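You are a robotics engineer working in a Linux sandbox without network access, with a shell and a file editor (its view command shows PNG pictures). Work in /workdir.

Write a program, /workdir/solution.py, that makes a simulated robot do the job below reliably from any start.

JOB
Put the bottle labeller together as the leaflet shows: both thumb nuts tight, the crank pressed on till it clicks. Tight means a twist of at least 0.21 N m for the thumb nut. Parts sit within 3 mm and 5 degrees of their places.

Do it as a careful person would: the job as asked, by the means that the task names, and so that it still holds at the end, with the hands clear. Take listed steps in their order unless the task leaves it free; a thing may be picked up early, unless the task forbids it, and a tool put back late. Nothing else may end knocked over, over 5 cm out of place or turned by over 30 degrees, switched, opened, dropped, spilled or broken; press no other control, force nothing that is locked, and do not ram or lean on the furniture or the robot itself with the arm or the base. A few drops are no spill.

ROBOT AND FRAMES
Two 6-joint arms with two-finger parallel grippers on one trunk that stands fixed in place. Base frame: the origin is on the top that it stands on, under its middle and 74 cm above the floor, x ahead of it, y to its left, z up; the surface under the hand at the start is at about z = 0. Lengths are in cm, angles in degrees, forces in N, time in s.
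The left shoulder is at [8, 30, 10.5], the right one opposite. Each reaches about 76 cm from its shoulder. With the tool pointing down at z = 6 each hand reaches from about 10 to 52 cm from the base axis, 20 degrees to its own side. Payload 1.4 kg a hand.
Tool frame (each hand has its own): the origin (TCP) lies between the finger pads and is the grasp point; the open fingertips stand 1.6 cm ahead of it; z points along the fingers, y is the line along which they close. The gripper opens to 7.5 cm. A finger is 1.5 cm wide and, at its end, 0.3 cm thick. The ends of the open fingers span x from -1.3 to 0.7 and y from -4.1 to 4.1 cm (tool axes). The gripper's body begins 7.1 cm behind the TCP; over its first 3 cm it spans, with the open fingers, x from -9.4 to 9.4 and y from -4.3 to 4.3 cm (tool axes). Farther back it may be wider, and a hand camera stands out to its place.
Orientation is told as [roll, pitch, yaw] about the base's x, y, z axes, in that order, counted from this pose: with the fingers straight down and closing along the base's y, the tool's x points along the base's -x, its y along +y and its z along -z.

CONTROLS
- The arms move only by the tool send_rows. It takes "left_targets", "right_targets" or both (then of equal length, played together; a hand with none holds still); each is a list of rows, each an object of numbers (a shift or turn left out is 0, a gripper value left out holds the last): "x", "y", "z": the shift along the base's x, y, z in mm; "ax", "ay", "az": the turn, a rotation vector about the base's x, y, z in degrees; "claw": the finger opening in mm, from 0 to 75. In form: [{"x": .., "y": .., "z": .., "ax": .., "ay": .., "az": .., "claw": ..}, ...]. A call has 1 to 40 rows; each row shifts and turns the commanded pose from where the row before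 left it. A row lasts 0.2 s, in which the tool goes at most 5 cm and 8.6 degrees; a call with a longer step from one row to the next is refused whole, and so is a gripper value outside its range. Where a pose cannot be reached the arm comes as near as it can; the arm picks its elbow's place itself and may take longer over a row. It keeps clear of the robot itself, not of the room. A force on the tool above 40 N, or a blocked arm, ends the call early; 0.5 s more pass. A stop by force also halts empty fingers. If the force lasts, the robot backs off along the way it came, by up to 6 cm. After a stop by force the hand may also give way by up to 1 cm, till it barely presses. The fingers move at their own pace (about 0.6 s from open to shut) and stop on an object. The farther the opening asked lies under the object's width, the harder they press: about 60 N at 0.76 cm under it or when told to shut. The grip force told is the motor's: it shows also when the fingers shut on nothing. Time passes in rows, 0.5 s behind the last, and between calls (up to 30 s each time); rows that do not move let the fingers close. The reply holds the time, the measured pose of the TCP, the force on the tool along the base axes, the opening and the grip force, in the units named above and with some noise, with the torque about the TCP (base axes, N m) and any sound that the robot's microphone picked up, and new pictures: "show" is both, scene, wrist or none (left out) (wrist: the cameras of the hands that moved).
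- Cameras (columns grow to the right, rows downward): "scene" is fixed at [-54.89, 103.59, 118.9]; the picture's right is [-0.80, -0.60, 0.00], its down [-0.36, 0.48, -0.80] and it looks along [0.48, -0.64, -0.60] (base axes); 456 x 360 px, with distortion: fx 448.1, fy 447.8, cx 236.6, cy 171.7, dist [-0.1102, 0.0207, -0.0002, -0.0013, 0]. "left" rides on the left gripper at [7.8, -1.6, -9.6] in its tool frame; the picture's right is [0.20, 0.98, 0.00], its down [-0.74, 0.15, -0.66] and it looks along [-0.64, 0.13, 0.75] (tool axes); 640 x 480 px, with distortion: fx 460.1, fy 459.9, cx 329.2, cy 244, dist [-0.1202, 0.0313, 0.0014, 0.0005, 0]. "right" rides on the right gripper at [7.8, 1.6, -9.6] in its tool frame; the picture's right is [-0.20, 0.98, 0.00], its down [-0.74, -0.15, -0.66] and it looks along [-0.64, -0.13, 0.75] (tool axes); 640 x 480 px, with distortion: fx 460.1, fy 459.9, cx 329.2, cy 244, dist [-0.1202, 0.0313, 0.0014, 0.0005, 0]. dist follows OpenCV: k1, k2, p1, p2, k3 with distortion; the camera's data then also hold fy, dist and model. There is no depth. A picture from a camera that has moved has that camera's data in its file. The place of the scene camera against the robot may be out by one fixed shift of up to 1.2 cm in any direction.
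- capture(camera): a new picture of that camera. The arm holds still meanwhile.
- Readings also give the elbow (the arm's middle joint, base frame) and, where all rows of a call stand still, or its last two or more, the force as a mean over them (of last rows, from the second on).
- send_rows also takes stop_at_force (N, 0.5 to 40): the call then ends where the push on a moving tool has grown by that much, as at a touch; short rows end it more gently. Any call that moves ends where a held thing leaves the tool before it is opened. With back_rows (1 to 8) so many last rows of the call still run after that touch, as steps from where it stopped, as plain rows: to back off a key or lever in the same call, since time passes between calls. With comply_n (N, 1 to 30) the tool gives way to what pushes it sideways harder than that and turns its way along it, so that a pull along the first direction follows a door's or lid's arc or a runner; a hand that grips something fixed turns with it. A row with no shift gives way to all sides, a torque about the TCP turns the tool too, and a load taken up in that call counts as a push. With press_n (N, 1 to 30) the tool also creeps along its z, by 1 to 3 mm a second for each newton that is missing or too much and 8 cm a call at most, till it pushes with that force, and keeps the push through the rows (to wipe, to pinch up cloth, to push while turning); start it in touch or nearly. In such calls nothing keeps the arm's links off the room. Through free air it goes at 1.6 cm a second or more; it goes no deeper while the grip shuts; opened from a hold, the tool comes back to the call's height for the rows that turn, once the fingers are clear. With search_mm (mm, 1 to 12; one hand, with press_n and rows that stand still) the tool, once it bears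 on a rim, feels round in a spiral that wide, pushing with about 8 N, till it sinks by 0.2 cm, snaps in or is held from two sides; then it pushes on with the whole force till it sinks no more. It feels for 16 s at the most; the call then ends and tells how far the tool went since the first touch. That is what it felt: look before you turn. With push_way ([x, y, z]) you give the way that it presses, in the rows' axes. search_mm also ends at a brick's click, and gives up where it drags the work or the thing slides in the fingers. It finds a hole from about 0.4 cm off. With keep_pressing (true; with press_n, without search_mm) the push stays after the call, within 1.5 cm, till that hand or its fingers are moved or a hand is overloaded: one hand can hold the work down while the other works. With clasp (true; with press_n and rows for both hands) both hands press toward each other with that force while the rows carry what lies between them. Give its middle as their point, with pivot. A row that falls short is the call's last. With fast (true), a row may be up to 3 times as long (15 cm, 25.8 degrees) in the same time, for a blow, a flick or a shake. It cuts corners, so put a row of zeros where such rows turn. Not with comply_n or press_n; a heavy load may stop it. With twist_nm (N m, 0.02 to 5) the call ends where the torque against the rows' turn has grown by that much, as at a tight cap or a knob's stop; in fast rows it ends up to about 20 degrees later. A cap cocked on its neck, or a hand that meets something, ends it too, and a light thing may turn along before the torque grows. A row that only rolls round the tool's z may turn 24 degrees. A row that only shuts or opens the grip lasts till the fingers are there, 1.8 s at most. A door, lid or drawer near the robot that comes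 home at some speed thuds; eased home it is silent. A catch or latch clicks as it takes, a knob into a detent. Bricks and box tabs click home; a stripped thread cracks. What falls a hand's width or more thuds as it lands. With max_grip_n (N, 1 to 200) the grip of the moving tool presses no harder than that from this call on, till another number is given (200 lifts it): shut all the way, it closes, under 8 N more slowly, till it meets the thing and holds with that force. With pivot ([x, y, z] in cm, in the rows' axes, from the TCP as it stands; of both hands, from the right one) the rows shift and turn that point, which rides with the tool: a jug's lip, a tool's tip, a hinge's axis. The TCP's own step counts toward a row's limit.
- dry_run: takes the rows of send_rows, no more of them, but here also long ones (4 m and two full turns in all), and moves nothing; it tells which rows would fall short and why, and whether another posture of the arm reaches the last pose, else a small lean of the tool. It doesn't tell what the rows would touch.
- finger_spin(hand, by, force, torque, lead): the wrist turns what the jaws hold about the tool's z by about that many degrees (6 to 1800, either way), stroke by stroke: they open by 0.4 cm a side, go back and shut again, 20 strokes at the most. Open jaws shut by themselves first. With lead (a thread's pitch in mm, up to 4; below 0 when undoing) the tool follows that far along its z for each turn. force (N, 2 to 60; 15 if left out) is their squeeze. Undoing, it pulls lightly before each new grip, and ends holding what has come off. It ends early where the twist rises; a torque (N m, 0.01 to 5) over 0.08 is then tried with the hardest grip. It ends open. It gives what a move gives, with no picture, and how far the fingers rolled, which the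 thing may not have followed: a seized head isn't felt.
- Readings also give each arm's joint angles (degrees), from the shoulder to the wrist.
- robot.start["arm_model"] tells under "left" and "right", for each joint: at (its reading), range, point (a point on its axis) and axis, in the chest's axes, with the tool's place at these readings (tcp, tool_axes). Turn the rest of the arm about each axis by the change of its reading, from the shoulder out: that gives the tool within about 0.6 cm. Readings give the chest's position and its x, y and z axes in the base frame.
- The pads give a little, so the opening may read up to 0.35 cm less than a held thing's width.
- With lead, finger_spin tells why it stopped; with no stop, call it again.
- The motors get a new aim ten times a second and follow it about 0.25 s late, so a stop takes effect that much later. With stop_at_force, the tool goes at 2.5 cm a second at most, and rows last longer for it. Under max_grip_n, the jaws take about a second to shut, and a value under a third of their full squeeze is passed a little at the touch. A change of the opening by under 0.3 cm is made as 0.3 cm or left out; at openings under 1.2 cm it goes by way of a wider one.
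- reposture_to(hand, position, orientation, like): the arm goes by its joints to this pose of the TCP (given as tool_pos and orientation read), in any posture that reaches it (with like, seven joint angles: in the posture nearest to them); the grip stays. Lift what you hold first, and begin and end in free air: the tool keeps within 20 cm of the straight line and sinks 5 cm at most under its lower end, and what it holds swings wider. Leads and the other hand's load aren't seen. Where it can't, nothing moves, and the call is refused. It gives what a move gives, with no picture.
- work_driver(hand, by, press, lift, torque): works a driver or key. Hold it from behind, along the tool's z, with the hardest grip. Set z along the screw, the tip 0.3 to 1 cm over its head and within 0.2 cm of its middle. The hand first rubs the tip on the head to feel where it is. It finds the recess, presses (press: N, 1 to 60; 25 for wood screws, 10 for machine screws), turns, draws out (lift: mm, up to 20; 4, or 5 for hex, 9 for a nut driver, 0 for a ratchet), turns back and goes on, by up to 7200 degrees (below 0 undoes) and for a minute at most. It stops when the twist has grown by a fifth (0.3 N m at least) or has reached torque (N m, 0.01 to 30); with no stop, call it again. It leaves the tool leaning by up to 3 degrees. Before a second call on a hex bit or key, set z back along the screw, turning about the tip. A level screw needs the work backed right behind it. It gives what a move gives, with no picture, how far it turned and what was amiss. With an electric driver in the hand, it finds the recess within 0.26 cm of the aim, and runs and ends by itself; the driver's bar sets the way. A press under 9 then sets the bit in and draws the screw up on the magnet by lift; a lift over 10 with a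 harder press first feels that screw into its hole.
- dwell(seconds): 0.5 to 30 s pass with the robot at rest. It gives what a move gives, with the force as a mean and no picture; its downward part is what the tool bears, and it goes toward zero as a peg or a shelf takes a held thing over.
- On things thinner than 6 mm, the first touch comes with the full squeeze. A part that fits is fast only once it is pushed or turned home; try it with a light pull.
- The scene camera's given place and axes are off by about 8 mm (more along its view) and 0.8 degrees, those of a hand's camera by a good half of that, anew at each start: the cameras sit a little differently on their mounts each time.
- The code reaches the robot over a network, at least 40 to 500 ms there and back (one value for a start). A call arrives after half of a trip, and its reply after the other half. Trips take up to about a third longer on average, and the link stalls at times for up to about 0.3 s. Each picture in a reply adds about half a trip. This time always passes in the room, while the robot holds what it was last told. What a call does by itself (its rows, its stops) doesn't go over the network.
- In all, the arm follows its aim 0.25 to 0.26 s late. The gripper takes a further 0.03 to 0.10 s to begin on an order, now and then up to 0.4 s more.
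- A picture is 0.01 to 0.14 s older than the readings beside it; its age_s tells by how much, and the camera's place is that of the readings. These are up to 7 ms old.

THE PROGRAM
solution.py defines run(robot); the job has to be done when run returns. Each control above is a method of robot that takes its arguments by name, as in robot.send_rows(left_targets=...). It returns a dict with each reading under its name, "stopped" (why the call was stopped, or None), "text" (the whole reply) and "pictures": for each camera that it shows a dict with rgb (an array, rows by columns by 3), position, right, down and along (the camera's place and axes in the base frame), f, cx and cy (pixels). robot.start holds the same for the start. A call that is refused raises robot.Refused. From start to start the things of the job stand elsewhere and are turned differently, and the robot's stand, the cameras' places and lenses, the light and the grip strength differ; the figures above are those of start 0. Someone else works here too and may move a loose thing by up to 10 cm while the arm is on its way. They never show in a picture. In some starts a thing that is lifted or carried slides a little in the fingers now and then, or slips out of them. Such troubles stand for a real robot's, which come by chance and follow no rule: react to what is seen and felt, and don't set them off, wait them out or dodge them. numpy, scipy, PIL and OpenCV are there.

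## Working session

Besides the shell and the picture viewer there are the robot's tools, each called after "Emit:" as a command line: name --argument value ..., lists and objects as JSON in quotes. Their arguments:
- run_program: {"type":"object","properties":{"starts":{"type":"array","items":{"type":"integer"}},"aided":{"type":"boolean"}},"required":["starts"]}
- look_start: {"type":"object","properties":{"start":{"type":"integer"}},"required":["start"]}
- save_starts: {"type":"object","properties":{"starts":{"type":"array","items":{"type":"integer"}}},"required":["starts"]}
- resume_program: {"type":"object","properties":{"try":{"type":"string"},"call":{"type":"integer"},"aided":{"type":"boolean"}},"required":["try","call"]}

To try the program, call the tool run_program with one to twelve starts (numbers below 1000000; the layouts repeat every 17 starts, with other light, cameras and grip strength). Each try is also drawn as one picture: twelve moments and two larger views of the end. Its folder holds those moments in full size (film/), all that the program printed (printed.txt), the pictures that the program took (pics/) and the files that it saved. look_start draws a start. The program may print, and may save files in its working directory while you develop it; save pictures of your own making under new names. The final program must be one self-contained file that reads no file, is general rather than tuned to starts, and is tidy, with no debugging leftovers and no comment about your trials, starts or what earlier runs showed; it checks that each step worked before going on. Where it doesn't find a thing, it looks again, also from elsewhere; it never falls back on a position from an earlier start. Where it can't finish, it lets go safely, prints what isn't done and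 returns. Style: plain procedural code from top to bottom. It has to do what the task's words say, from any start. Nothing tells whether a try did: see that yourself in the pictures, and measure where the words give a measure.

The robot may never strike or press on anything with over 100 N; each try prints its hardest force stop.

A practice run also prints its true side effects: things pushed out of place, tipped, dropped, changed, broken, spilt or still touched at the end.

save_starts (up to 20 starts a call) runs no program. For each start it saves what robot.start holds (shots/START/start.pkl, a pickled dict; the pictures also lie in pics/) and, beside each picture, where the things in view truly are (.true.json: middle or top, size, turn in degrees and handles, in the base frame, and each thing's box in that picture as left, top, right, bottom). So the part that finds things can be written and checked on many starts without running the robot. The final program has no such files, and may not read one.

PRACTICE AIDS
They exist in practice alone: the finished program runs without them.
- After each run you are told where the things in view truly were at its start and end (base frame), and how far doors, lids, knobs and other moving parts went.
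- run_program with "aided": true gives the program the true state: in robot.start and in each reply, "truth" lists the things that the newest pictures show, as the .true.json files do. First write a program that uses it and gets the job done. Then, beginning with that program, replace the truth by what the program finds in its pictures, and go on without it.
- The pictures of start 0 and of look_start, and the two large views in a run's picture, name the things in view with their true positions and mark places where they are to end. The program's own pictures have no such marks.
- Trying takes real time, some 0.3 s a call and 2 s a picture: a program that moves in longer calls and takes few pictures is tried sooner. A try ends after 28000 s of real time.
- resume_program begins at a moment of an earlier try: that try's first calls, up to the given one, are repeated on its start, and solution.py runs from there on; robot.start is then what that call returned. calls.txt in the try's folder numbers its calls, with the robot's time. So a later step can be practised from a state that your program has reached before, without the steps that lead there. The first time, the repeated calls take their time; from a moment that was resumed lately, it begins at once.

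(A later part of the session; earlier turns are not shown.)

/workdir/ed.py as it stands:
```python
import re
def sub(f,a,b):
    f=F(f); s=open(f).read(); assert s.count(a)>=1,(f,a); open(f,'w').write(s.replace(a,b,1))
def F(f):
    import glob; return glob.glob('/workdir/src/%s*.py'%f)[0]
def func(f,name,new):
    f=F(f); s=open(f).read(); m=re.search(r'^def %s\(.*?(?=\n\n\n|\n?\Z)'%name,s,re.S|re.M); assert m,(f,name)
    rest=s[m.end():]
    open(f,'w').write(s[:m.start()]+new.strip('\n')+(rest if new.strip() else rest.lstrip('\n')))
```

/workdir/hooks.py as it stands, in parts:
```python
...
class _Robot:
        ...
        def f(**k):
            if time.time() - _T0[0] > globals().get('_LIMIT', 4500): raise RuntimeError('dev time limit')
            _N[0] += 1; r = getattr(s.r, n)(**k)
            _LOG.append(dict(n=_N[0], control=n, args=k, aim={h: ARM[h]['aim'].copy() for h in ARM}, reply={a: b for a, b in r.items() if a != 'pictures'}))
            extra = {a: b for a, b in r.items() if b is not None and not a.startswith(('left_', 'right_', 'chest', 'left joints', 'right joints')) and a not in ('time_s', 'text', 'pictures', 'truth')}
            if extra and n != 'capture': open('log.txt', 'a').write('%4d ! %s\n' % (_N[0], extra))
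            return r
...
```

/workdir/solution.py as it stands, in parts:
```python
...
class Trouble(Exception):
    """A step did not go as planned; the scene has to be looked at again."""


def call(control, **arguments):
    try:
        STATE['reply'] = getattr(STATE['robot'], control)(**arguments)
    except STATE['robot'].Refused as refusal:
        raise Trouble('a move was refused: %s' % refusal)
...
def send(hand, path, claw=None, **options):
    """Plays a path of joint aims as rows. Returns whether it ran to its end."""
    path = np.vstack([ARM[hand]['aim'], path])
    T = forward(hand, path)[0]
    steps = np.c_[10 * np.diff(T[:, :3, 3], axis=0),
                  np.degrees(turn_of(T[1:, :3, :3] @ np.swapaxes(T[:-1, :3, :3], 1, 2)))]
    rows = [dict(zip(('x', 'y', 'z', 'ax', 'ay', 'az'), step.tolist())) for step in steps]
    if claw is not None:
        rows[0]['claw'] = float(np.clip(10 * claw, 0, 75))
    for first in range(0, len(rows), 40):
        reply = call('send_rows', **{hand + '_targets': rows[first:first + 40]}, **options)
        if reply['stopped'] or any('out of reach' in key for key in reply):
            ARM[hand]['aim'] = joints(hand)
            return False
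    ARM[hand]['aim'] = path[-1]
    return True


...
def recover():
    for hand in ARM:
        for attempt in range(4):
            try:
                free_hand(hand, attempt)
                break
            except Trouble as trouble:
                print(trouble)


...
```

```bash
cd /workdir && ls runs | grep -E "^02[678]" | xargs -n 1 -P 4 python t91.py 2>&1 | grep -v "^ \|Traceback" | tail -40; cp -r src src_v12
```

```text
026_start823 70 routes 0 failed 14 s worst 2.5
026_start816 99 routes 0 failed 15 s worst 3.1
026_start820 59 routes 0 failed 16 s worst 5.0
026_start819 95 routes 0 failed 27 s worst 11.4
026_start827 73 routes 0 failed 10 s worst 2.0
026_start825 89 routes 0 failed 16 s worst 6.7
026_start826 84 routes 0 failed 23 s worst 7.8
026_start830 62 routes 0 failed 9 s worst 2.0
FileNotFoundError: [Errno 2] No such file or directory: '/workdir/runs/027_start901/dev.pkl'
026_start831 59 routes 0 failed 6 s worst 1.5
FileNotFoundError: [Errno 2] No such file or directory: '/workdir/runs/027_start902/dev.pkl'
FileNotFoundError: [Errno 2] No such file or directory: '/workdir/runs/027_start903/dev.pkl'
FileNotFoundError: [Errno 2] No such file or directory: '/workdir/runs/027_start904/dev.pkl'
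FileNotFoundError: [Errno 2] No such file or directory: '/workdir/runs/027_start906/dev.pkl'
FileNotFoundError: [Errno 2] No such file or directory: '/workdir/runs/027_start909/dev.pkl'
FileNotFoundError: [Errno 2] No such file or directory: '/workdir/runs/027_start912/dev.pkl'
FileNotFoundError: [Errno 2] No such file or directory: '/workdir/runs/027_start907/dev.pkl'
FileNotFoundError: [Errno 2] No such file or directory: '/workdir/runs/027_start913/dev.pkl'
FileNotFoundError: [Errno 2] No such file or directory: '/workdir/runs/027_start917/dev.pkl'
026_start829 81 routes 0 failed 24 s worst 5.3
028_start901 39 routes 0 failed 7 s worst 2.4
028_start952 31 routes 0 failed 2 s worst 0.5
028_start935 66 routes 0 failed 11 s worst 4.0
028_start918 116 routes 0 failed 15 s worst 3.0
028_start969 43 routes 0 failed 9 s worst 4.0
028_start986 56 routes 0 failed 6 s worst 3.4
```

```bash
cd /workdir && python final.py && python -m pyflakes solution.py 2>&1 | head; grep -n -i -E "trial|start [0-9]|earlier|debug|truth|pickle|open\(" solution.py; grep -n "print(" solution.py; python -c "import solution" && cp solution.py final_v2.py; sed -n '/^def lower/,/^def let_go/p;/^def turn_along/,/^def twisted/p;/^def press/,/^def mount/p' solution.py
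```

```text
unused top set()
2115 lines; long: []
python3.13: No module named pyflakes
1939:            print('The %s is tight at %.2f N m.' % (name, reached))
2083:                print(trouble)
2093:            print(trouble)
2114:    print('Not in place: ' + ', '.join(dict.fromkeys(left)) if left else 'The labeller is put together.')
def lower(hand, T, free, top=np.inf):
    """Lowers the held part towards the pose T till it bears on something. Returns how high over T it is then.

    Free is the arm's sag with nothing under the part. The steps grow once the part is below the height top.
    """
    while not (sag(hand) > free + 0.4 and bearing(hand) > 3.5 or sag(hand) > free + 1.3 or height_over(hand, T) < -0.6):
        if height_over(hand, T) < 0.1 and (bearing(hand) > 2 or sag(hand) > free + 0.8):
            break
        push(hand, 0.6 if bearing(hand) < 2 and 0.6 < height_over(hand, T) < top - 0.3 else 0.3)
        if top < np.inf and norm((held_pose(hand) - T)[:2, 3]) > 0.7:
            raise Trouble('the %s slides down beside its place' % ARM[hand]['load']['name'])
    return height_over(hand, T)


def ease_off(hand):
    """Takes the push off what the hand bears on."""
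    for _ in range(7):
        if bearing(hand) > 3:
            push(hand, -min(0.09 * bearing(hand), 1.2))


def wiggle(hand, radius, twist):
    """Rubs the held part round in a circle on what it bears on, and twists it to and fro."""
    start, before, point = aimed(hand), true_pose(hand), ARM[hand]['load']['pose'][:3, 3]
    a = np.linspace(0, 2 * np.pi, max(15, int(110 * twist)))
    moves = np.c_[radius * np.cos(a), radius * np.sin(a), 0 * a, 0 * a, 0 * a, twist * np.sin(2 * a)]
    q, margin = solve(hand, np.array([nudged(start, x, apply(start, point)) for x in moves] + [start]))
    if not send(hand, q[margin >= min(0, margin[-1])]):
        raise Trouble('the %s hand was stopped' % hand)
    went = change(before, true_pose(hand), apply(before, point))
    if went[2] < -0.15:
        correct(hand, went * (1, 1, 0, 0, 0, 1), point)


def let_go(hand):
def turn_along(poses, **options):
    """Turns the right hand through these poses. Returns whether the twist stopped it."""
    q, margin = solve('right', poses)
    ran = margin.min() > -1.5 and send('right', q, **options)
    if not ran and 'torque' not in (STATE['reply']['stopped'] or ''):
        raise Trouble('the right hand was stopped while it turned')
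    return not ran


def twisted(T, degrees):
def press(hand):
    """Pushes the held part straight down, harder and harder, till something clicks."""
    free, start = sag(hand), true_pose(hand)
    while not STATE['clicked'] and bearing(hand) < 34 and sag(hand) < free + 6:
        aside = 0.04 * np.array(STATE['reply'][hand + '_force'][:2])
        correct(hand, np.r_[aside, -0.35, 0, 0, 0], np.zeros(3), 0.3)
        off = miss(hand, start, np.zeros(3))
        if norm(off[:2]) > 1.2 or off[2] > 2:
            break


# ---------------------------------------------------------------- the job

def is_on_pin(name, T):
    beside, over, lean = off_seat(name, T)
    return beside < 0.5 and over < entry_of(name) - 0.1 and lean < 0.2


def is_done(name):
    beside, over, lean = off_seat(name, THINGS[name])
    if name == 'crank' and not (STATE['clicked'] and abs(crank_angle(THINGS[name], THINGS['deck'])) < 4):
        return False
    if 'nut' in name and name not in STATE['tight']:
        return False
    return beside < 0.3 and abs(over) < 0.27 and lean < np.radians(3.5)


def mount(name):
```

```bash
cd /workdir && python - <<'EOF'
from ed import *
sub('85','''                break
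            except Trouble as trouble:
                print(trouble)''','''                break
            except SETBACKS as trouble:
                print(trouble)''')
sub('85','''            return True
        except Trouble as trouble:''','''            return True
        except SETBACKS as trouble:''')
sub('40','''    """A step did not go as planned; the scene has to be looked at again."""

''','''    """A step did not go as planned; the scene has to be looked at again."""


# A fit or a plan that has nothing to go by counts as a trouble, too.
SETBACKS = (Trouble, LookupError, ValueError)

''')
EOF
python final.py && sed -n '/^class Trouble/,/^def call/p' solution.py && cp solution.py final_v2.py && rm -rf src_v12 && cp -r src src_v12; df -h /workdir | tail -1
```

```text
unused top set()
2119 lines; long: []
class Trouble(Exception):
    """A step did not go as planned; the scene has to be looked at again."""


# A fit or a plan that has nothing to go by counts as a trouble, too.
SETBACKS = (Trouble, LookupError, ValueError)


def call(control, **arguments):
/dev/vda        252G   15G   67G  18% /
```

Emit:
run_program --starts '[1200,1201,1202,1203,1204,1205,1206,1207,1208,1209]' --aided false

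```text
start 1200: the program ran to its end; ended at 2026 s after 1044 calls; force stops 0; side effects: none; picture: runs/034_start1200/film.png
truly, at the start (base frame, cm): reel plate middle [38.6, 23.3, 1.9], turned -132.0 degrees; label reel middle [22.7, 12.6, 3.1], turned 105.0 degrees; reel cover middle [45.6, 5.6, 1.9], turned -5.0 degrees; guide roller middle [28.2, -28.9, 2.1], turned -7.0 degrees; guide roller middle [17.2, -42.2, 1.1], turned -89.0 degrees; press roller middle [30.9, -51.4, 3.3], turned -46.0 degrees; bridge bar middle [25.5, -42.0, 2.0], turned -90.0 degrees; peel plate middle [42.0, -53.0, 3.6], turned -90.0 degrees; winding spool middle [48.8, -35.8, 3.2], turned 40.0 degrees; thumb nut middle [25.6, 0.6, 1.2], turned 44.0 degrees; thumb nut middle [34.5, 0.5, 1.1], turned -70.0 degrees; crank middle [37.5, -50.3, 1.8], turned -48.0 degrees; parts board middle [34.5, 14.0, 0.4], turned -90.0 degrees; parts board middle [34.5, -44.0, 1.1], turned -90.0 degrees; leaflet middle [61.1, 3.2, 13.3], turned -90.0 degrees; labeller deck middle [34.5, -15.0, 4.8], turned -90.0 degrees
truly, at the end (base frame, cm): reel plate middle [36.2, -7.8, 2.7], turned 169.0 degrees; label reel middle [36.3, -7.9, 4.2], turned 165.0 degrees; reel cover middle [36.3, -7.9, 7.0], turned -21.0 degrees; guide roller middle [29.5, -18.2, 4.1], turned -11.0 degrees; guide roller middle [29.6, -14.6, 4.1], turned 166.0 degrees; press roller middle [29.5, -25.5, 4.1], turned 104.0 degrees; bridge bar middle [29.5, -20.0, 7.2], turned 89.0 degrees; peel plate middle [36.5, -26.0, 4.5], turned 1.0 degrees; winding spool middle [38.0, -19.5, 4.3], turned 90.0 degrees; thumb nut middle [29.5, -21.8, 8.3], turned -23.0 degrees; thumb nut middle [36.3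, -7.8, 8.8], turned -51.0 degrees; crank middle [39.8, -19.5, 9.3], turned -90.0 degrees; parts board middle [34.4, -44.0, 1.1], turned -90.0 degrees; labeller deck middle [34.5, -15.0, 4.8], turned -90.0 degrees; parts board middle [34.5, 14.0, 0.4], turned -90.0 degrees
The thumb nut 1 is tight at 0.38 N m.
The thumb nut 2 is tight at 0.39 N m.
The labeller is put together.

start 1201: the program ran to its end; ended at 2000 s after 985 calls; force stops 0; side effects: none; picture: runs/034_start1201/film.png
truly, at the start (base frame, cm): reel plate middle [22.3, 10.9, 1.9], turned 172.0 degrees; label reel middle [22.8, 22.1, 2.8], turned -96.0 degrees; reel cover middle [40.9, -1.3, 1.9], turned -85.0 degrees; guide roller middle [48.2, -55.3, 1.1], turned 96.0 degrees; guide roller middle [31.1, -52.2, 3.3], turned 151.0 degrees; press roller middle [29.0, -58.2, 3.3], turned 37.0 degrees; bridge bar middle [22.5, -46.0, 2.0], turned -88.0 degrees; peel plate middle [39.4, -56.3, 3.6], turned -88.0 degrees; winding spool middle [42.3, -38.1, 3.5], turned -52.0 degrees; thumb nut middle [29.0, -1.2, 1.5], turned 97.0 degrees; thumb nut middle [38.6, 7.1, 1.5], turned -46.0 degrees; crank middle [44.9, -48.8, 1.5], turned 9.0 degrees; parts board middle [31.5, -47.6, 1.1], turned -88.0 degrees; parts board middle [29.6, 8.1, 0.4], turned -90.0 degrees; labeller deck middle [34.5, -20.0, 4.8], turned -90.0 degrees; leaflet middle [58.2, -10.3, 13.3], turned -94.0 degrees
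truly, at the end (base frame, cm): reel plate middle [36.3, -12.7, 2.7], turned 96.0 degrees; label reel middle [36.3, -12.7, 4.2], turned -81.0 degrees; reel cover middle [36.4, -12.8, 7.0], turned 112.0 degrees; guide roller middle [29.5, -23.2, 4.1], turned 31.0 degrees; guide roller middle [29.5, -19.5, 4.1], turned -120.0 degrees; press roller middle [29.5, -30.4, 4.1], turned 111.0 degrees; bridge bar middle [29.5, -25.0, 7.2], turned 90.0 degrees; peel plate middle [36.5, -31.0, 4.5], turned 0.0 degrees; winding spool middle [38.0, -24.5, 4.3], turned 0.0 degrees; thumb nut middle [29.5, -26.8, 8.3], turned 134.0 degrees; thumb nut middle [36.3, -12.8, 8.8], turned 125.0 degrees; crank middle [39.8, -24.5, 9.3], turned -90.0 degrees; parts board middle [31.5, -47.6, 1.1], turned -88.0 degrees; labeller deck middle [34.5, -20.0, 4.8], turned -90.0 degrees; leaflet middle [58.2, -10.3, 13.3], turned -94.0 degrees; parts board middle [29.6, 8.1, 0.4], turned -90.0 degrees
The thumb nut 1 is tight at 0.40 N m.
The thumb nut 2 is tight at 0.39 N m.
The labeller is put together.

start 1202: the program ran to its end; ended at 1803 s after 947 calls; force stops 0; side effects: none; picture: runs/034_start1202/film.png
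truly, at the start (base frame, cm): reel plate middle [42.5, 24.8, 1.9], turned -82.0 degrees; label reel middle [21.9, 23.1, 2.8], turned 94.0 degrees; reel cover middle [44.1, 11.7, 1.9], turned -160.0 degrees; guide roller middle [32.9, -38.4, 3.3], turned 26.0 degrees; guide roller middle [35.7, -57.8, 2.5], turned -31.0 degrees; press roller middle [30.4, -51.8, 3.3], turned -45.0 degrees; bridge bar middle [26.2, -41.5, 2.0], turned -88.0 degrees; peel plate middle [43.0, -52.0, 3.6], turned -88.0 degrees; winding spool middle [41.3, -32.7, 3.5], turned 18.0 degrees; thumb nut middle [20.7, 7.4, 0.7], turned -153.0 degrees; thumb nut middle [31.8, 6.3, 1.5], turned -93.0 degrees; crank middle [40.7, -42.0, 1.8], turned -139.0 degrees; parts board middle [36.2, 14.8, 0.4], turned -88.0 degrees; parts board middle [35.2, -43.2, 1.1], turned -88.0 degrees; leaflet middle [61.8, -6.6, 13.3], turned -90.0 degrees; labeller deck middle [34.5, -15.0, 4.8], turned -90.0 degrees
truly, at the end (base frame, cm): reel plate middle [36.4, -7.8, 2.7], turned -127.0 degrees; label reel middle [36.3, -7.8, 4.2], turned -17.0 degrees; reel cover middle [36.3, -7.9, 7.0], turned 171.0 degrees; guide roller middle [29.5, -14.5, 4.1], turned 87.0 degrees; guide roller middle [29.5, -18.2, 4.1], turned 134.0 degrees; press roller middle [29.5, -25.4, 4.1], turned 91.0 degrees; bridge bar middle [29.4, -20.0, 7.2], turned 90.0 degrees; peel plate middle [36.5, -26.0, 4.5], turned 1.0 degrees; winding spool middle [38.0, -19.4, 4.3], turned 0.0 degrees; thumb nut middle [29.5, -21.8, 8.3], turned -131.0 degrees; thumb nut middle [36.3, -7.8, 8.8], turned -117.0 degrees; crank middle [39.8, -19.5, 9.3], turned -90.0 degrees; parts board middle [35.2, -43.2, 1.1], turned -88.0 degrees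; labeller deck middle [34.5, -15.0, 4.8], turned -90.0 degrees; parts board middle [36.2, 14.8, 0.4], turned -88.0 degrees
The thumb nut 1 is tight at 0.39 N m.
The thumb nut 2 is tight at 0.41 N m.
The labeller is put together.

start 1203: the program ran to its end; ended at 1998 s after 1029 calls; force stops 0; side effects: none; picture: runs/034_start1203/film.png
truly, at the start (base frame, cm): reel plate middle [46.2, 21.6, 1.8], turned 174.0 degrees; label reel middle [33.5, 22.3, 2.9], turned 8.0 degrees; reel cover middle [36.7, -1.1, 1.9], turned 7.0 degrees; guide roller middle [44.5, -54.9, 3.3], turned -143.0 degrees; guide roller middle [21.6, -34.0, 1.1], turned -177.0 degrees; press roller middle [22.7, -59.7, 3.3], turned -74.0 degrees; bridge bar middle [23.5, -48.7, 2.0], turned -86.0 degrees; peel plate middle [40.7, -58.6, 3.6], turned -86.0 degrees; winding spool middle [38.8, -38.4, 3.5], turned 102.0 degrees; thumb nut middle [23.9, 8.5, 1.5], turned 76.0 degrees; crank middle [35.1, -54.8, 1.8], turned -49.0 degrees; parts board middle [32.6, -50.1, 1.1], turned -86.0 degrees; parts board middle [34.7, 8.4, 0.4], turned -91.0 degrees
truly, at the end (base frame, cm): reel plate middle [35.9, -12.8, 2.7], turned -167.0 degrees; label reel middle [36.0, -12.8, 4.2], turned 43.0 degrees; reel cover middle [36.0, -12.7, 7.0], turned -6.0 degrees; guide roller middle [29.6, -23.4, 4.1], turned -32.0 degrees; guide roller middle [29.5, -19.7, 4.1], turned 47.0 degrees; press roller middle [29.8, -30.6, 4.1], turned 18.0 degrees; bridge bar middle [29.7, -25.1, 7.2], turned 92.0 degrees; peel plate middle [36.9, -30.9, 4.5], turned 2.0 degrees; winding spool middle [38.2, -24.3, 4.3], turned 92.0 degrees; thumb nut middle [36.0, -12.7, 8.8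], turned 37.0 degrees; thumb nut middle [29.7, -27.0, 8.3], turned 140.0 degrees; crank middle [39.9, -24.3, 9.3], turned -88.0 degrees; parts board middle [32.6, -50.1, 1.1], turned -86.0 degrees; labeller deck middle [34.5, -20.0, 4.8], turned -88.0 degrees; parts board middle [34.7, 8.4, 0.4], turned -91.0 degrees
The thumb nut 1 is tight at 0.38 N m.
The thumb nut 2 is tight at 0.38 N m.
The labeller is put together.

start 1204: the program ran to its end; ended at 2441 s after 1140 calls; force stops 0; side effects: none; picture: runs/034_start1204/film.png
truly, at the start (base frame, cm): reel plate middle [43.4, 20.3, 1.9], turned 79.0 degrees; label reel middle [24.7, 25.3, 3.1], turned 174.0 degrees; reel cover middle [36.5, 8.0, 1.9], turned -105.0 degrees; guide roller middle [26.9, -55.6, 3.3], turned -175.0 degrees; guide roller middle [33.8, -54.6, 3.3], turned 93.0 degrees; press roller middle [45.8, -49.6, 3.3], turned -24.0 degrees; bridge bar middle [25.6, -42.3, 2.0], turned -89.0 degrees; peel plate middle [42.3, -53.1, 3.6], turned -89.0 degrees; winding spool middle [44.4, -40.9, 3.5], turned -134.0 degrees; thumb nut middle [27.8, 11.0, 1.5], turned -129.0 degrees; thumb nut middle [48.5, 10.1, 0.7], turned 5.0 degrees; crank middle [34.0, -44.7, 1.8], turned 170.0 degrees; parts board middle [31.7, 16.5, 0.4], turned -105.0 degrees; parts board middle [34.7, -44.2, 1.1], turned -89.0 degrees; leaflet middle [61.3, -7.2, 13.3], turned -90.0 degrees
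truly, at the end (base frame, cm): reel plate middle [36.3, -7.9, 2.7], turned 32.0 degrees; label reel middle [36.3, -7.8, 4.2], turned -174.0 degrees; reel cover middle [36.4, -7.8, 7.0], turned -120.0 degrees; guide roller middle [29.5, -18.1, 4.1], turned 16.0 degrees; guide roller middle [29.6, -14.6, 4.1], turned 161.0 degrees; press roller middle [29.5, -25.4, 4.1], turned 67.0 degrees; bridge bar middle [29.5, -20.0, 7.2], turned 90.0 degrees; peel plate middle [36.5, -26.0, 4.5], turned 0.0 degrees; winding spool middle [38.0, -19.5, 4.3], turned -91.0 degrees; thumb nut middle [36.3, -7.8, 8.8], turned -175.0 degrees; thumb nut middle [29.5, -21.8, 8.3], turned 8.0 degrees; crank middle [39.8, -19.4, 9.3], turned -87.0 degrees; parts board middle [34.6, -44.2, 1.1], turned -89.0 degrees; labeller deck middle [34.5, -15.0, 4.8], turned -90.0 degrees; parts board middle [31.8, 16.5, 0.4], turned -105.0 degrees
The thumb nut 1 is tight at 0.39 N m.
The thumb nut 2 is tight at 0.42 N m.
The labeller is put together.

start 1205: the program ran to its end; ended at 1996 s after 1025 calls; force stops 0; side effects: none; picture: runs/034_start1205/film.png
truly, at the start (base frame, cm): reel plate middle [40.2, 25.5, 1.8], turned 135.0 degrees; label reel middle [24.2, 3.1, 3.1], turned 173.0 degrees; reel cover middle [35.5, 5.1, 1.9], turned -90.0 degrees; guide roller middle [36.8, -33.5, 3.3], turned 115.0 degrees; guide roller middle [37.0, -43.8, 3.3], turned -68.0 degrees; press roller middle [42.9, -59.6, 1.5], turned -16.0 degrees; bridge bar middle [26.3, -40.8, 2.0], turned -94.0 degrees; peel plate middle [42.0, -52.9, 3.6], turned -94.0 degrees; winding spool middle [43.7, -35.5, 3.5], turned -94.0 degrees; thumb nut middle [20.5, 13.9, 1.5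], turned 44.0 degrees; crank middle [25.7, -54.7, 1.5], turned -94.0 degrees; parts board middle [35.1, -43.4, 1.1], turned -94.0 degrees; parts board middle [28.7, 12.0, 0.4], turned -90.0 degrees; labeller deck middle [34.5, -15.0, 4.8], turned -90.0 degrees; leaflet middle [60.4, -6.2, 13.3], turned -85.0 degrees
truly, at the end (base frame, cm): reel plate middle [36.3, -7.9, 2.7], turned 165.0 degrees; label reel middle [36.4, -7.8, 4.2], turned 142.0 degrees; reel cover middle [36.3, -7.8, 7.0], turned -106.0 degrees; guide roller middle [29.5, -18.2, 4.1], turned -171.0 degrees; guide roller middle [29.5, -14.5, 4.1], turned 4.0 degrees; press roller middle [29.5, -25.3, 4.1], turned -29.0 degrees; bridge bar middle [29.5, -19.9, 7.2], turned 89.0 degrees; peel plate middle [36.5, -26.0, 4.5], turned 0.0 degrees; winding spool middle [38.0, -19.5, 4.3], turned -90.0 degrees; thumb nut middle [36.3, -7.8, 8.8], turned -70.0 degrees; thumb nut middle [29.5, -21.8, 8.3], turned -163.0 degrees; crank middle [39.8, -19.5, 9.3], turned -90.0 degrees; parts board middle [35.1, -43.4, 1.1], turned -94.0 degrees; labeller deck middle [34.5, -15.0, 4.8], turned -90.0 degrees; parts board middle [28.7, 12.0, 0.4], turned -90.0 degrees
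The thumb nut 1 is tight at 0.38 N m.
The thumb nut 2 is tight at 0.41 N m.
The labeller is put together.

start 1206: the program ran to its end; ended at 2152 s after 1032 calls; force stops 0; side effects: none; picture: runs/034_start1206/film.png
truly, at the start (base frame, cm): reel plate middle [41.5, 24.0, 1.9], turned -114.0 degrees; label reel middle [26.3, 27.4, 3.1], turned 63.0 degrees; guide roller middle [36.6, -36.3, 3.3], turned -115.0 degrees; guide roller middle [29.5, -44.2, 3.3], turned -59.0 degrees; press roller middle [36.2, -53.5, 3.3], turned 118.0 degrees; bridge bar middle [25.3, -43.1, 2.0], turned -90.0 degrees; peel plate middle [41.8, -54.1, 3.6], turned -90.0 degrees; winding spool middle [25.2, -56.1, 3.5], turned -131.0 degrees; thumb nut middle [27.0, 2.4, 1.2], turned 170.0 degrees; thumb nut middle [21.4, 3.6, 1.1], turned -159.0 degrees; crank middle [38.4, -41.7, 1.8], turned -171.0 degrees; parts board middle [35.5, 15.4, 0.4], turned -93.0 degrees; parts board middle [34.3, -45.1, 1.1], turned -90.0 degrees; labeller deck middle [34.5, -15.0, 4.8], turned -90.0 degrees; leaflet middle [60.7, -9.6, 13.3], turned -92.0 degrees
truly, at the end (base frame, cm): reel plate middle [36.2, -7.8, 2.7], turned 149.0 degrees; label reel middle [36.2, -7.9, 4.2], turned 73.0 degrees; reel cover middle [36.2, -7.8, 7.0], turned 22.0 degrees; press roller middle [29.5, -25.4, 4.1], turned -92.0 degrees; bridge bar middle [29.5, -20.0, 7.2], turned 89.0 degrees; peel plate middle [36.5, -26.0, 4.5], turned -1.0 degrees; winding spool middle [38.0, -19.5, 4.3], turned -5.0 degrees; thumb nut middle [29.5, -21.8, 8.3], turned -115.0 degrees; thumb nut middle [36.3, -7.8, 8.8], turned -28.0 degrees; crank middle [39.8, -19.5, 9.3], turned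 -90.0 degrees; parts board middle [34.3, -45.1, 1.1], turned -90.0 degrees; labeller deck middle [34.5, -15.0, 4.8], turned -90.0 degrees; parts board middle [35.5, 15.4, 0.4], turned -93.0 degrees
The thumb nut 1 is tight at 0.37 N m.
The thumb nut 2 is tight at 0.41 N m.
The labeller is put together.

start 1207: the program ran to its end; ended at 1985 s after 1026 calls; force stops 0; side effects: none; picture: runs/034_start1207/film.png
truly, at the start (base frame, cm): reel plate middle [48.3, 25.6, 1.8], turned -165.0 degrees; label reel middle [24.9, 24.9, 3.1], turned -79.0 degrees; reel cover middle [45.1, 11.8, 1.9], turned -1.0 degrees; guide roller middle [33.8, -33.8, 3.3], turned -133.0 degrees; guide roller middle [48.4, -41.1, 2.5], turned -111.0 degrees; press roller middle [23.8, -55.2, 3.3], turned -72.0 degrees; bridge bar middle [23.6, -43.7, 2.0], turned -87.0 degrees; peel plate middle [40.6, -53.9, 3.6], turned -87.0 degrees; winding spool middle [35.4, -42.9, 3.5], turned -169.0 degrees; thumb nut middle [20.8, 17.4, 0.8], turned 156.0 degrees; thumb nut middle [38.7, 28.3, 1.2], turned 111.0 degrees; crank middle [45.9, -57.9, 1.5], turned -98.0 degrees; parts board middle [32.7, -45.3, 1.1], turned -87.0 degrees; parts board middle [34.5, 14.9, 0.4], turned -92.0 degrees; labeller deck middle [34.5, -15.0, 4.8], turned -90.0 degrees; leaflet middle [60.9, -6.9, 13.3], turned -89.0 degrees
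truly, at the end (base frame, cm): reel plate middle [36.3, -7.9, 2.7], turned 152.0 degrees; label reel middle [36.3, -7.9, 4.2], turned -49.0 degrees; reel cover middle [36.3, -7.9, 7.0], turned -34.0 degrees; guide roller middle [29.5, -14.6, 4.1], turned -72.0 degrees; guide roller middle [29.5, -18.2, 4.1], turned -21.0 degrees; press roller middle [29.5, -25.4, 4.1], turned 78.0 degrees; bridge bar middle [29.4, -19.9, 7.2], turned 90.0 degrees; peel plate middle [36.5, -26.0, 4.5], turned 1.0 degrees; winding spool middle [38.0, -19.5, 4.3], turned -90.0 degrees; thumb nut middle [36.3, -7.8, 8.8], turned 40.0 degrees; thumb nut middle [29.5, -21.8, 8.3], turned -38.0 degrees; crank middle [39.8, -19.5, 9.3], turned -90.0 degrees; parts board middle [32.7, -45.3, 1.1], turned -87.0 degrees; labeller deck middle [34.5, -15.0, 4.8], turned -90.0 degrees; parts board middle [34.6, 14.9, 0.4], turned -92.0 degrees
The thumb nut 1 is tight at 0.44 N m.
The thumb nut 2 is tight at 0.42 N m.
The labeller is put together.

start 1208: the program ran to its end; ended at 2032 s after 1045 calls; force stops 0; side effects: none; picture: runs/034_start1208/film.png
truly, at the start (base frame, cm): reel plate middle [39.8, 24.0, 1.9], turned -81.0 degrees; reel cover middle [42.5, 11.1, 1.9], turned -81.0 degrees; guide roller middle [18.3, -53.5, 1.1], turned -80.0 degrees; guide roller middle [36.4, -32.2, 3.3], turned 90.0 degrees; press roller middle [27.1, -54.3, 3.3], turned -102.0 degrees; bridge bar middle [24.8, -44.0, 2.0], turned -84.0 degrees; peel plate middle [42.3, -53.4, 3.6], turned -84.0 degrees; winding spool middle [47.6, -54.2, 3.5], turned -34.0 degrees; thumb nut middle [28.5, 7.6, 1.5], turned -121.0 degrees; thumb nut middle [26.4, 16.1, 1.5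], turned 165.0 degrees; crank middle [38.6, -43.6, 1.8], turned -130.0 degrees; parts board middle [34.7, 16.9, 0.4], turned -81.0 degrees; parts board middle [33.9, -45.1, 1.1], turned -84.0 degrees
truly, at the end (base frame, cm): reel plate middle [36.3, -7.9, 2.7], turned -97.0 degrees; label reel middle [36.3, -7.9, 4.2], turned 147.0 degrees; reel cover middle [36.3, -7.9, 7.0], turned -97.0 degrees; guide roller middle [29.5, -14.6, 4.1], turned 108.0 degrees; guide roller middle [29.4, -18.2, 4.1], turned 149.0 degrees; press roller middle [29.5, -25.4, 4.1], turned -58.0 degrees; bridge bar middle [29.5, -19.9, 7.2], turned 90.0 degrees; peel plate middle [36.4, -26.0, 4.5], turned 0.0 degrees; winding spool middle [38.0, -19.5, 4.3], turned 93.0 degrees; thumb nut middle [36.3, -7.8, 8.8], turned 42.0 degrees; thumb nut middle [29.5, -21.8, 8.3], turned -2.0 degrees; crank middle [39.8, -19.5, 9.3], turned -90.0 degrees; parts board middle [33.9, -45.1, 1.1], turned -84.0 degrees; labeller deck middle [34.5, -15.0, 4.8], turned -90.0 degrees; parts board middle [34.7, 16.9, 0.4], turned -81.0 degrees; leaflet middle [61.9, -15.6, 13.3], turned -89.0 degrees
The thumb nut 1 is tight at 0.40 N m.
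The thumb nut 2 is tight at 0.40 N m.
The labeller is put together.

start 1209: the program ran to its end; ended at 2233 s after 1074 calls; force stops 0; side effects: none; picture: runs/034_start1209/film.png
truly, at the start (base frame, cm): reel plate middle [46.9, 25.5, 1.9], turned -145.0 degrees; label reel middle [22.6, 19.2, 3.1], turned -15.0 degrees; reel cover middle [34.9, 9.1, 1.9], turned -19.0 degrees; guide roller middle [31.9, -34.1, 3.3], turned -47.0 degrees; guide roller middle [25.8, -55.4, 3.3], turned 174.0 degrees; press roller middle [49.8, -45.3, 1.5], turned 88.0 degrees; bridge bar middle [23.1, -42.5, 2.0], turned -91.0 degrees; peel plate middle [39.4, -53.9, 3.6], turned -91.0 degrees; winding spool middle [33.0, -44.7, 3.5], turned 161.0 degrees; thumb nut middle [36.4, 24.9, 1.5], turned 97.0 degrees; thumb nut middle [26.1, 9.6, 1.5], turned -97.0 degrees; crank middle [33.1, -52.6, 1.8], turned -145.0 degrees; parts board middle [32.1, -44.7, 1.1], turned -91.0 degrees; parts board middle [32.9, 16.7, 0.4], turned -97.0 degrees; labeller deck middle [34.5, -15.0, 4.8], turned -90.0 degrees; leaflet middle [60.8, -10.1, 13.3], turned -90.0 degrees
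truly, at the end (base frame, cm): reel plate middle [36.3, -7.9, 2.7], turned 178.0 degrees; label reel middle [36.3, -7.9, 4.2], turned 33.0 degrees; reel cover middle [36.3, -7.9, 7.0], turned -33.0 degrees; guide roller middle [29.5, -14.5, 4.1], turned 6.0 degrees; guide roller middle [29.5, -18.2, 4.1], turned 45.0 degrees; press roller middle [29.5, -25.3, 4.1], turned -105.0 degrees; bridge bar middle [29.5, -20.0, 7.2], turned 89.0 degrees; peel plate middle [36.5, -26.0, 4.5], turned 0.0 degrees; winding spool middle [38.0, -19.5, 4.3], turned -180.0 degrees; thumb nut middle [29.5, -21.8, 8.3], turned -102.0 degrees; thumb nut middle [36.3, -7.8, 8.8], turned 11.0 degrees; crank middle [39.8, -19.5, 9.3], turned -90.0 degrees; parts board middle [32.0, -44.7, 1.1], turned -91.0 degrees; labeller deck middle [34.5, -15.0, 4.8], turned -90.0 degrees; parts board middle [32.9, 16.7, 0.4], turned -97.0 degrees
The thumb nut 1 is tight at 0.42 N m.
The thumb nut 2 is tight at 0.43 N m.
the right hand was stopped on its way
The labeller is put together.
```

View /workdir/runs/034_start1206/film.png

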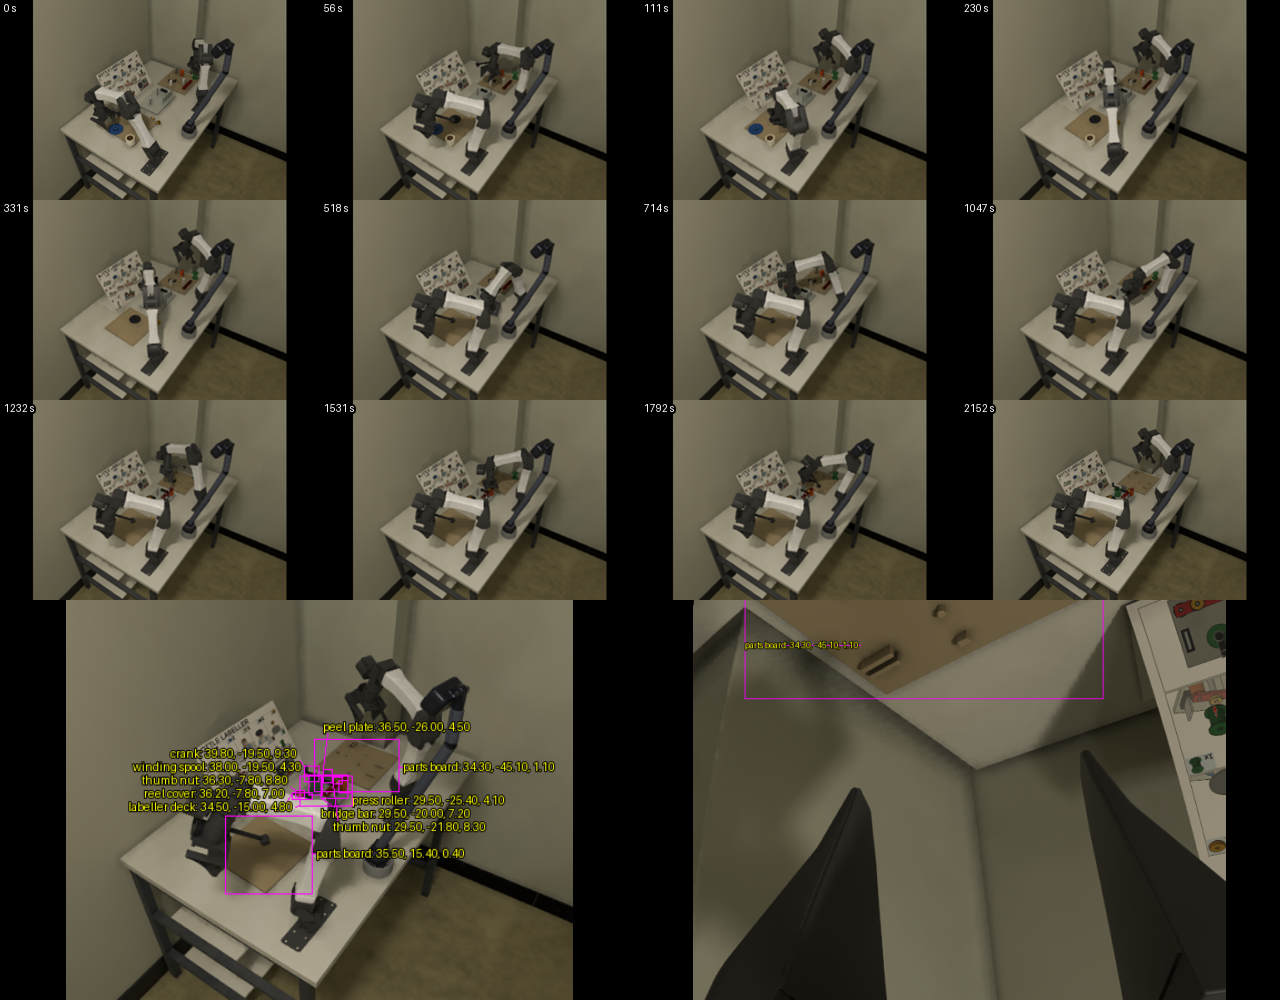

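```bash
cd /workdir && ls runs/034_start1206/film runs/034_start1206/pics | head -30; ls runs/034_start1206/pics | tail -8; head -5 runs/034_start1209/calls.txt | cut -c1-200; grep -i -E "stop|left the|thud|leant" runs/034_start*/calls.txt | grep -v -i torque | cut -c1-220 | head -30
```

```text
runs/034_start1206/film:
00_0s.png
01_56s.png
02_111s.png
03_230s.png
04_331s.png
05_518s.png
06_714s.png
07_1047s.png
08_1232s.png
09_1531s.png
10_1792s.png
11_2152s.png

runs/034_start1206/pics:
000_left.json
000_left.png
000_right.json
000_right.png
000_scene.json
000_scene.png
002_right.json
002_right.png
005_left.json
005_left.png
007_right.json
007_right.png
010_right.json
010_right.png
013_right.json
974_right.json
974_right.png
976_right.json
976_right.png
981_right.json
981_right.png
991_right.json
991_right.png
1 3.2 s send_rows
2 3.4 s capture
3 7.4 s send_rows
4 7.6 s capture
5 11.7 s send_rows
```

```bash
cd /workdir && python - <<'EOF'
import glob,cv2,numpy as np
fs=sorted(glob.glob('runs/034_start1206/pics/*_right.png'),key=lambda f:int(f.split('/')[-1].split('_')[0]))[-6:]
print(fs)
ims=[cv2.resize(np.clip(cv2.imread(f)*1.5,0,255).astype(np.uint8),None,fx=.66,fy=.66,interpolation=cv2.INTER_AREA) for f in fs]
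cv2.imwrite('pics/m.png',np.vstack([np.hstack(ims[:3]),np.hstack(ims[3:])]))
EOF
grep -h -o -E "[a-z].*" runs/034_start*/calls.txt | sed -E 's/[0-9.]+//g' | sort | uniq -c | sort -rn | head
```

```text
['runs/034_start1206/pics/1083_right.png', 'runs/034_start1206/pics/1085_right.png', 'runs/034_start1206/pics/1087_right.png', 'runs/034_start1206/pics/1089_right.png', 'runs/034_start1206/pics/1091_right.png', 'runs/034_start1206/pics/1093_right.png']
   8654 s send_rows
   1693 s capture
```

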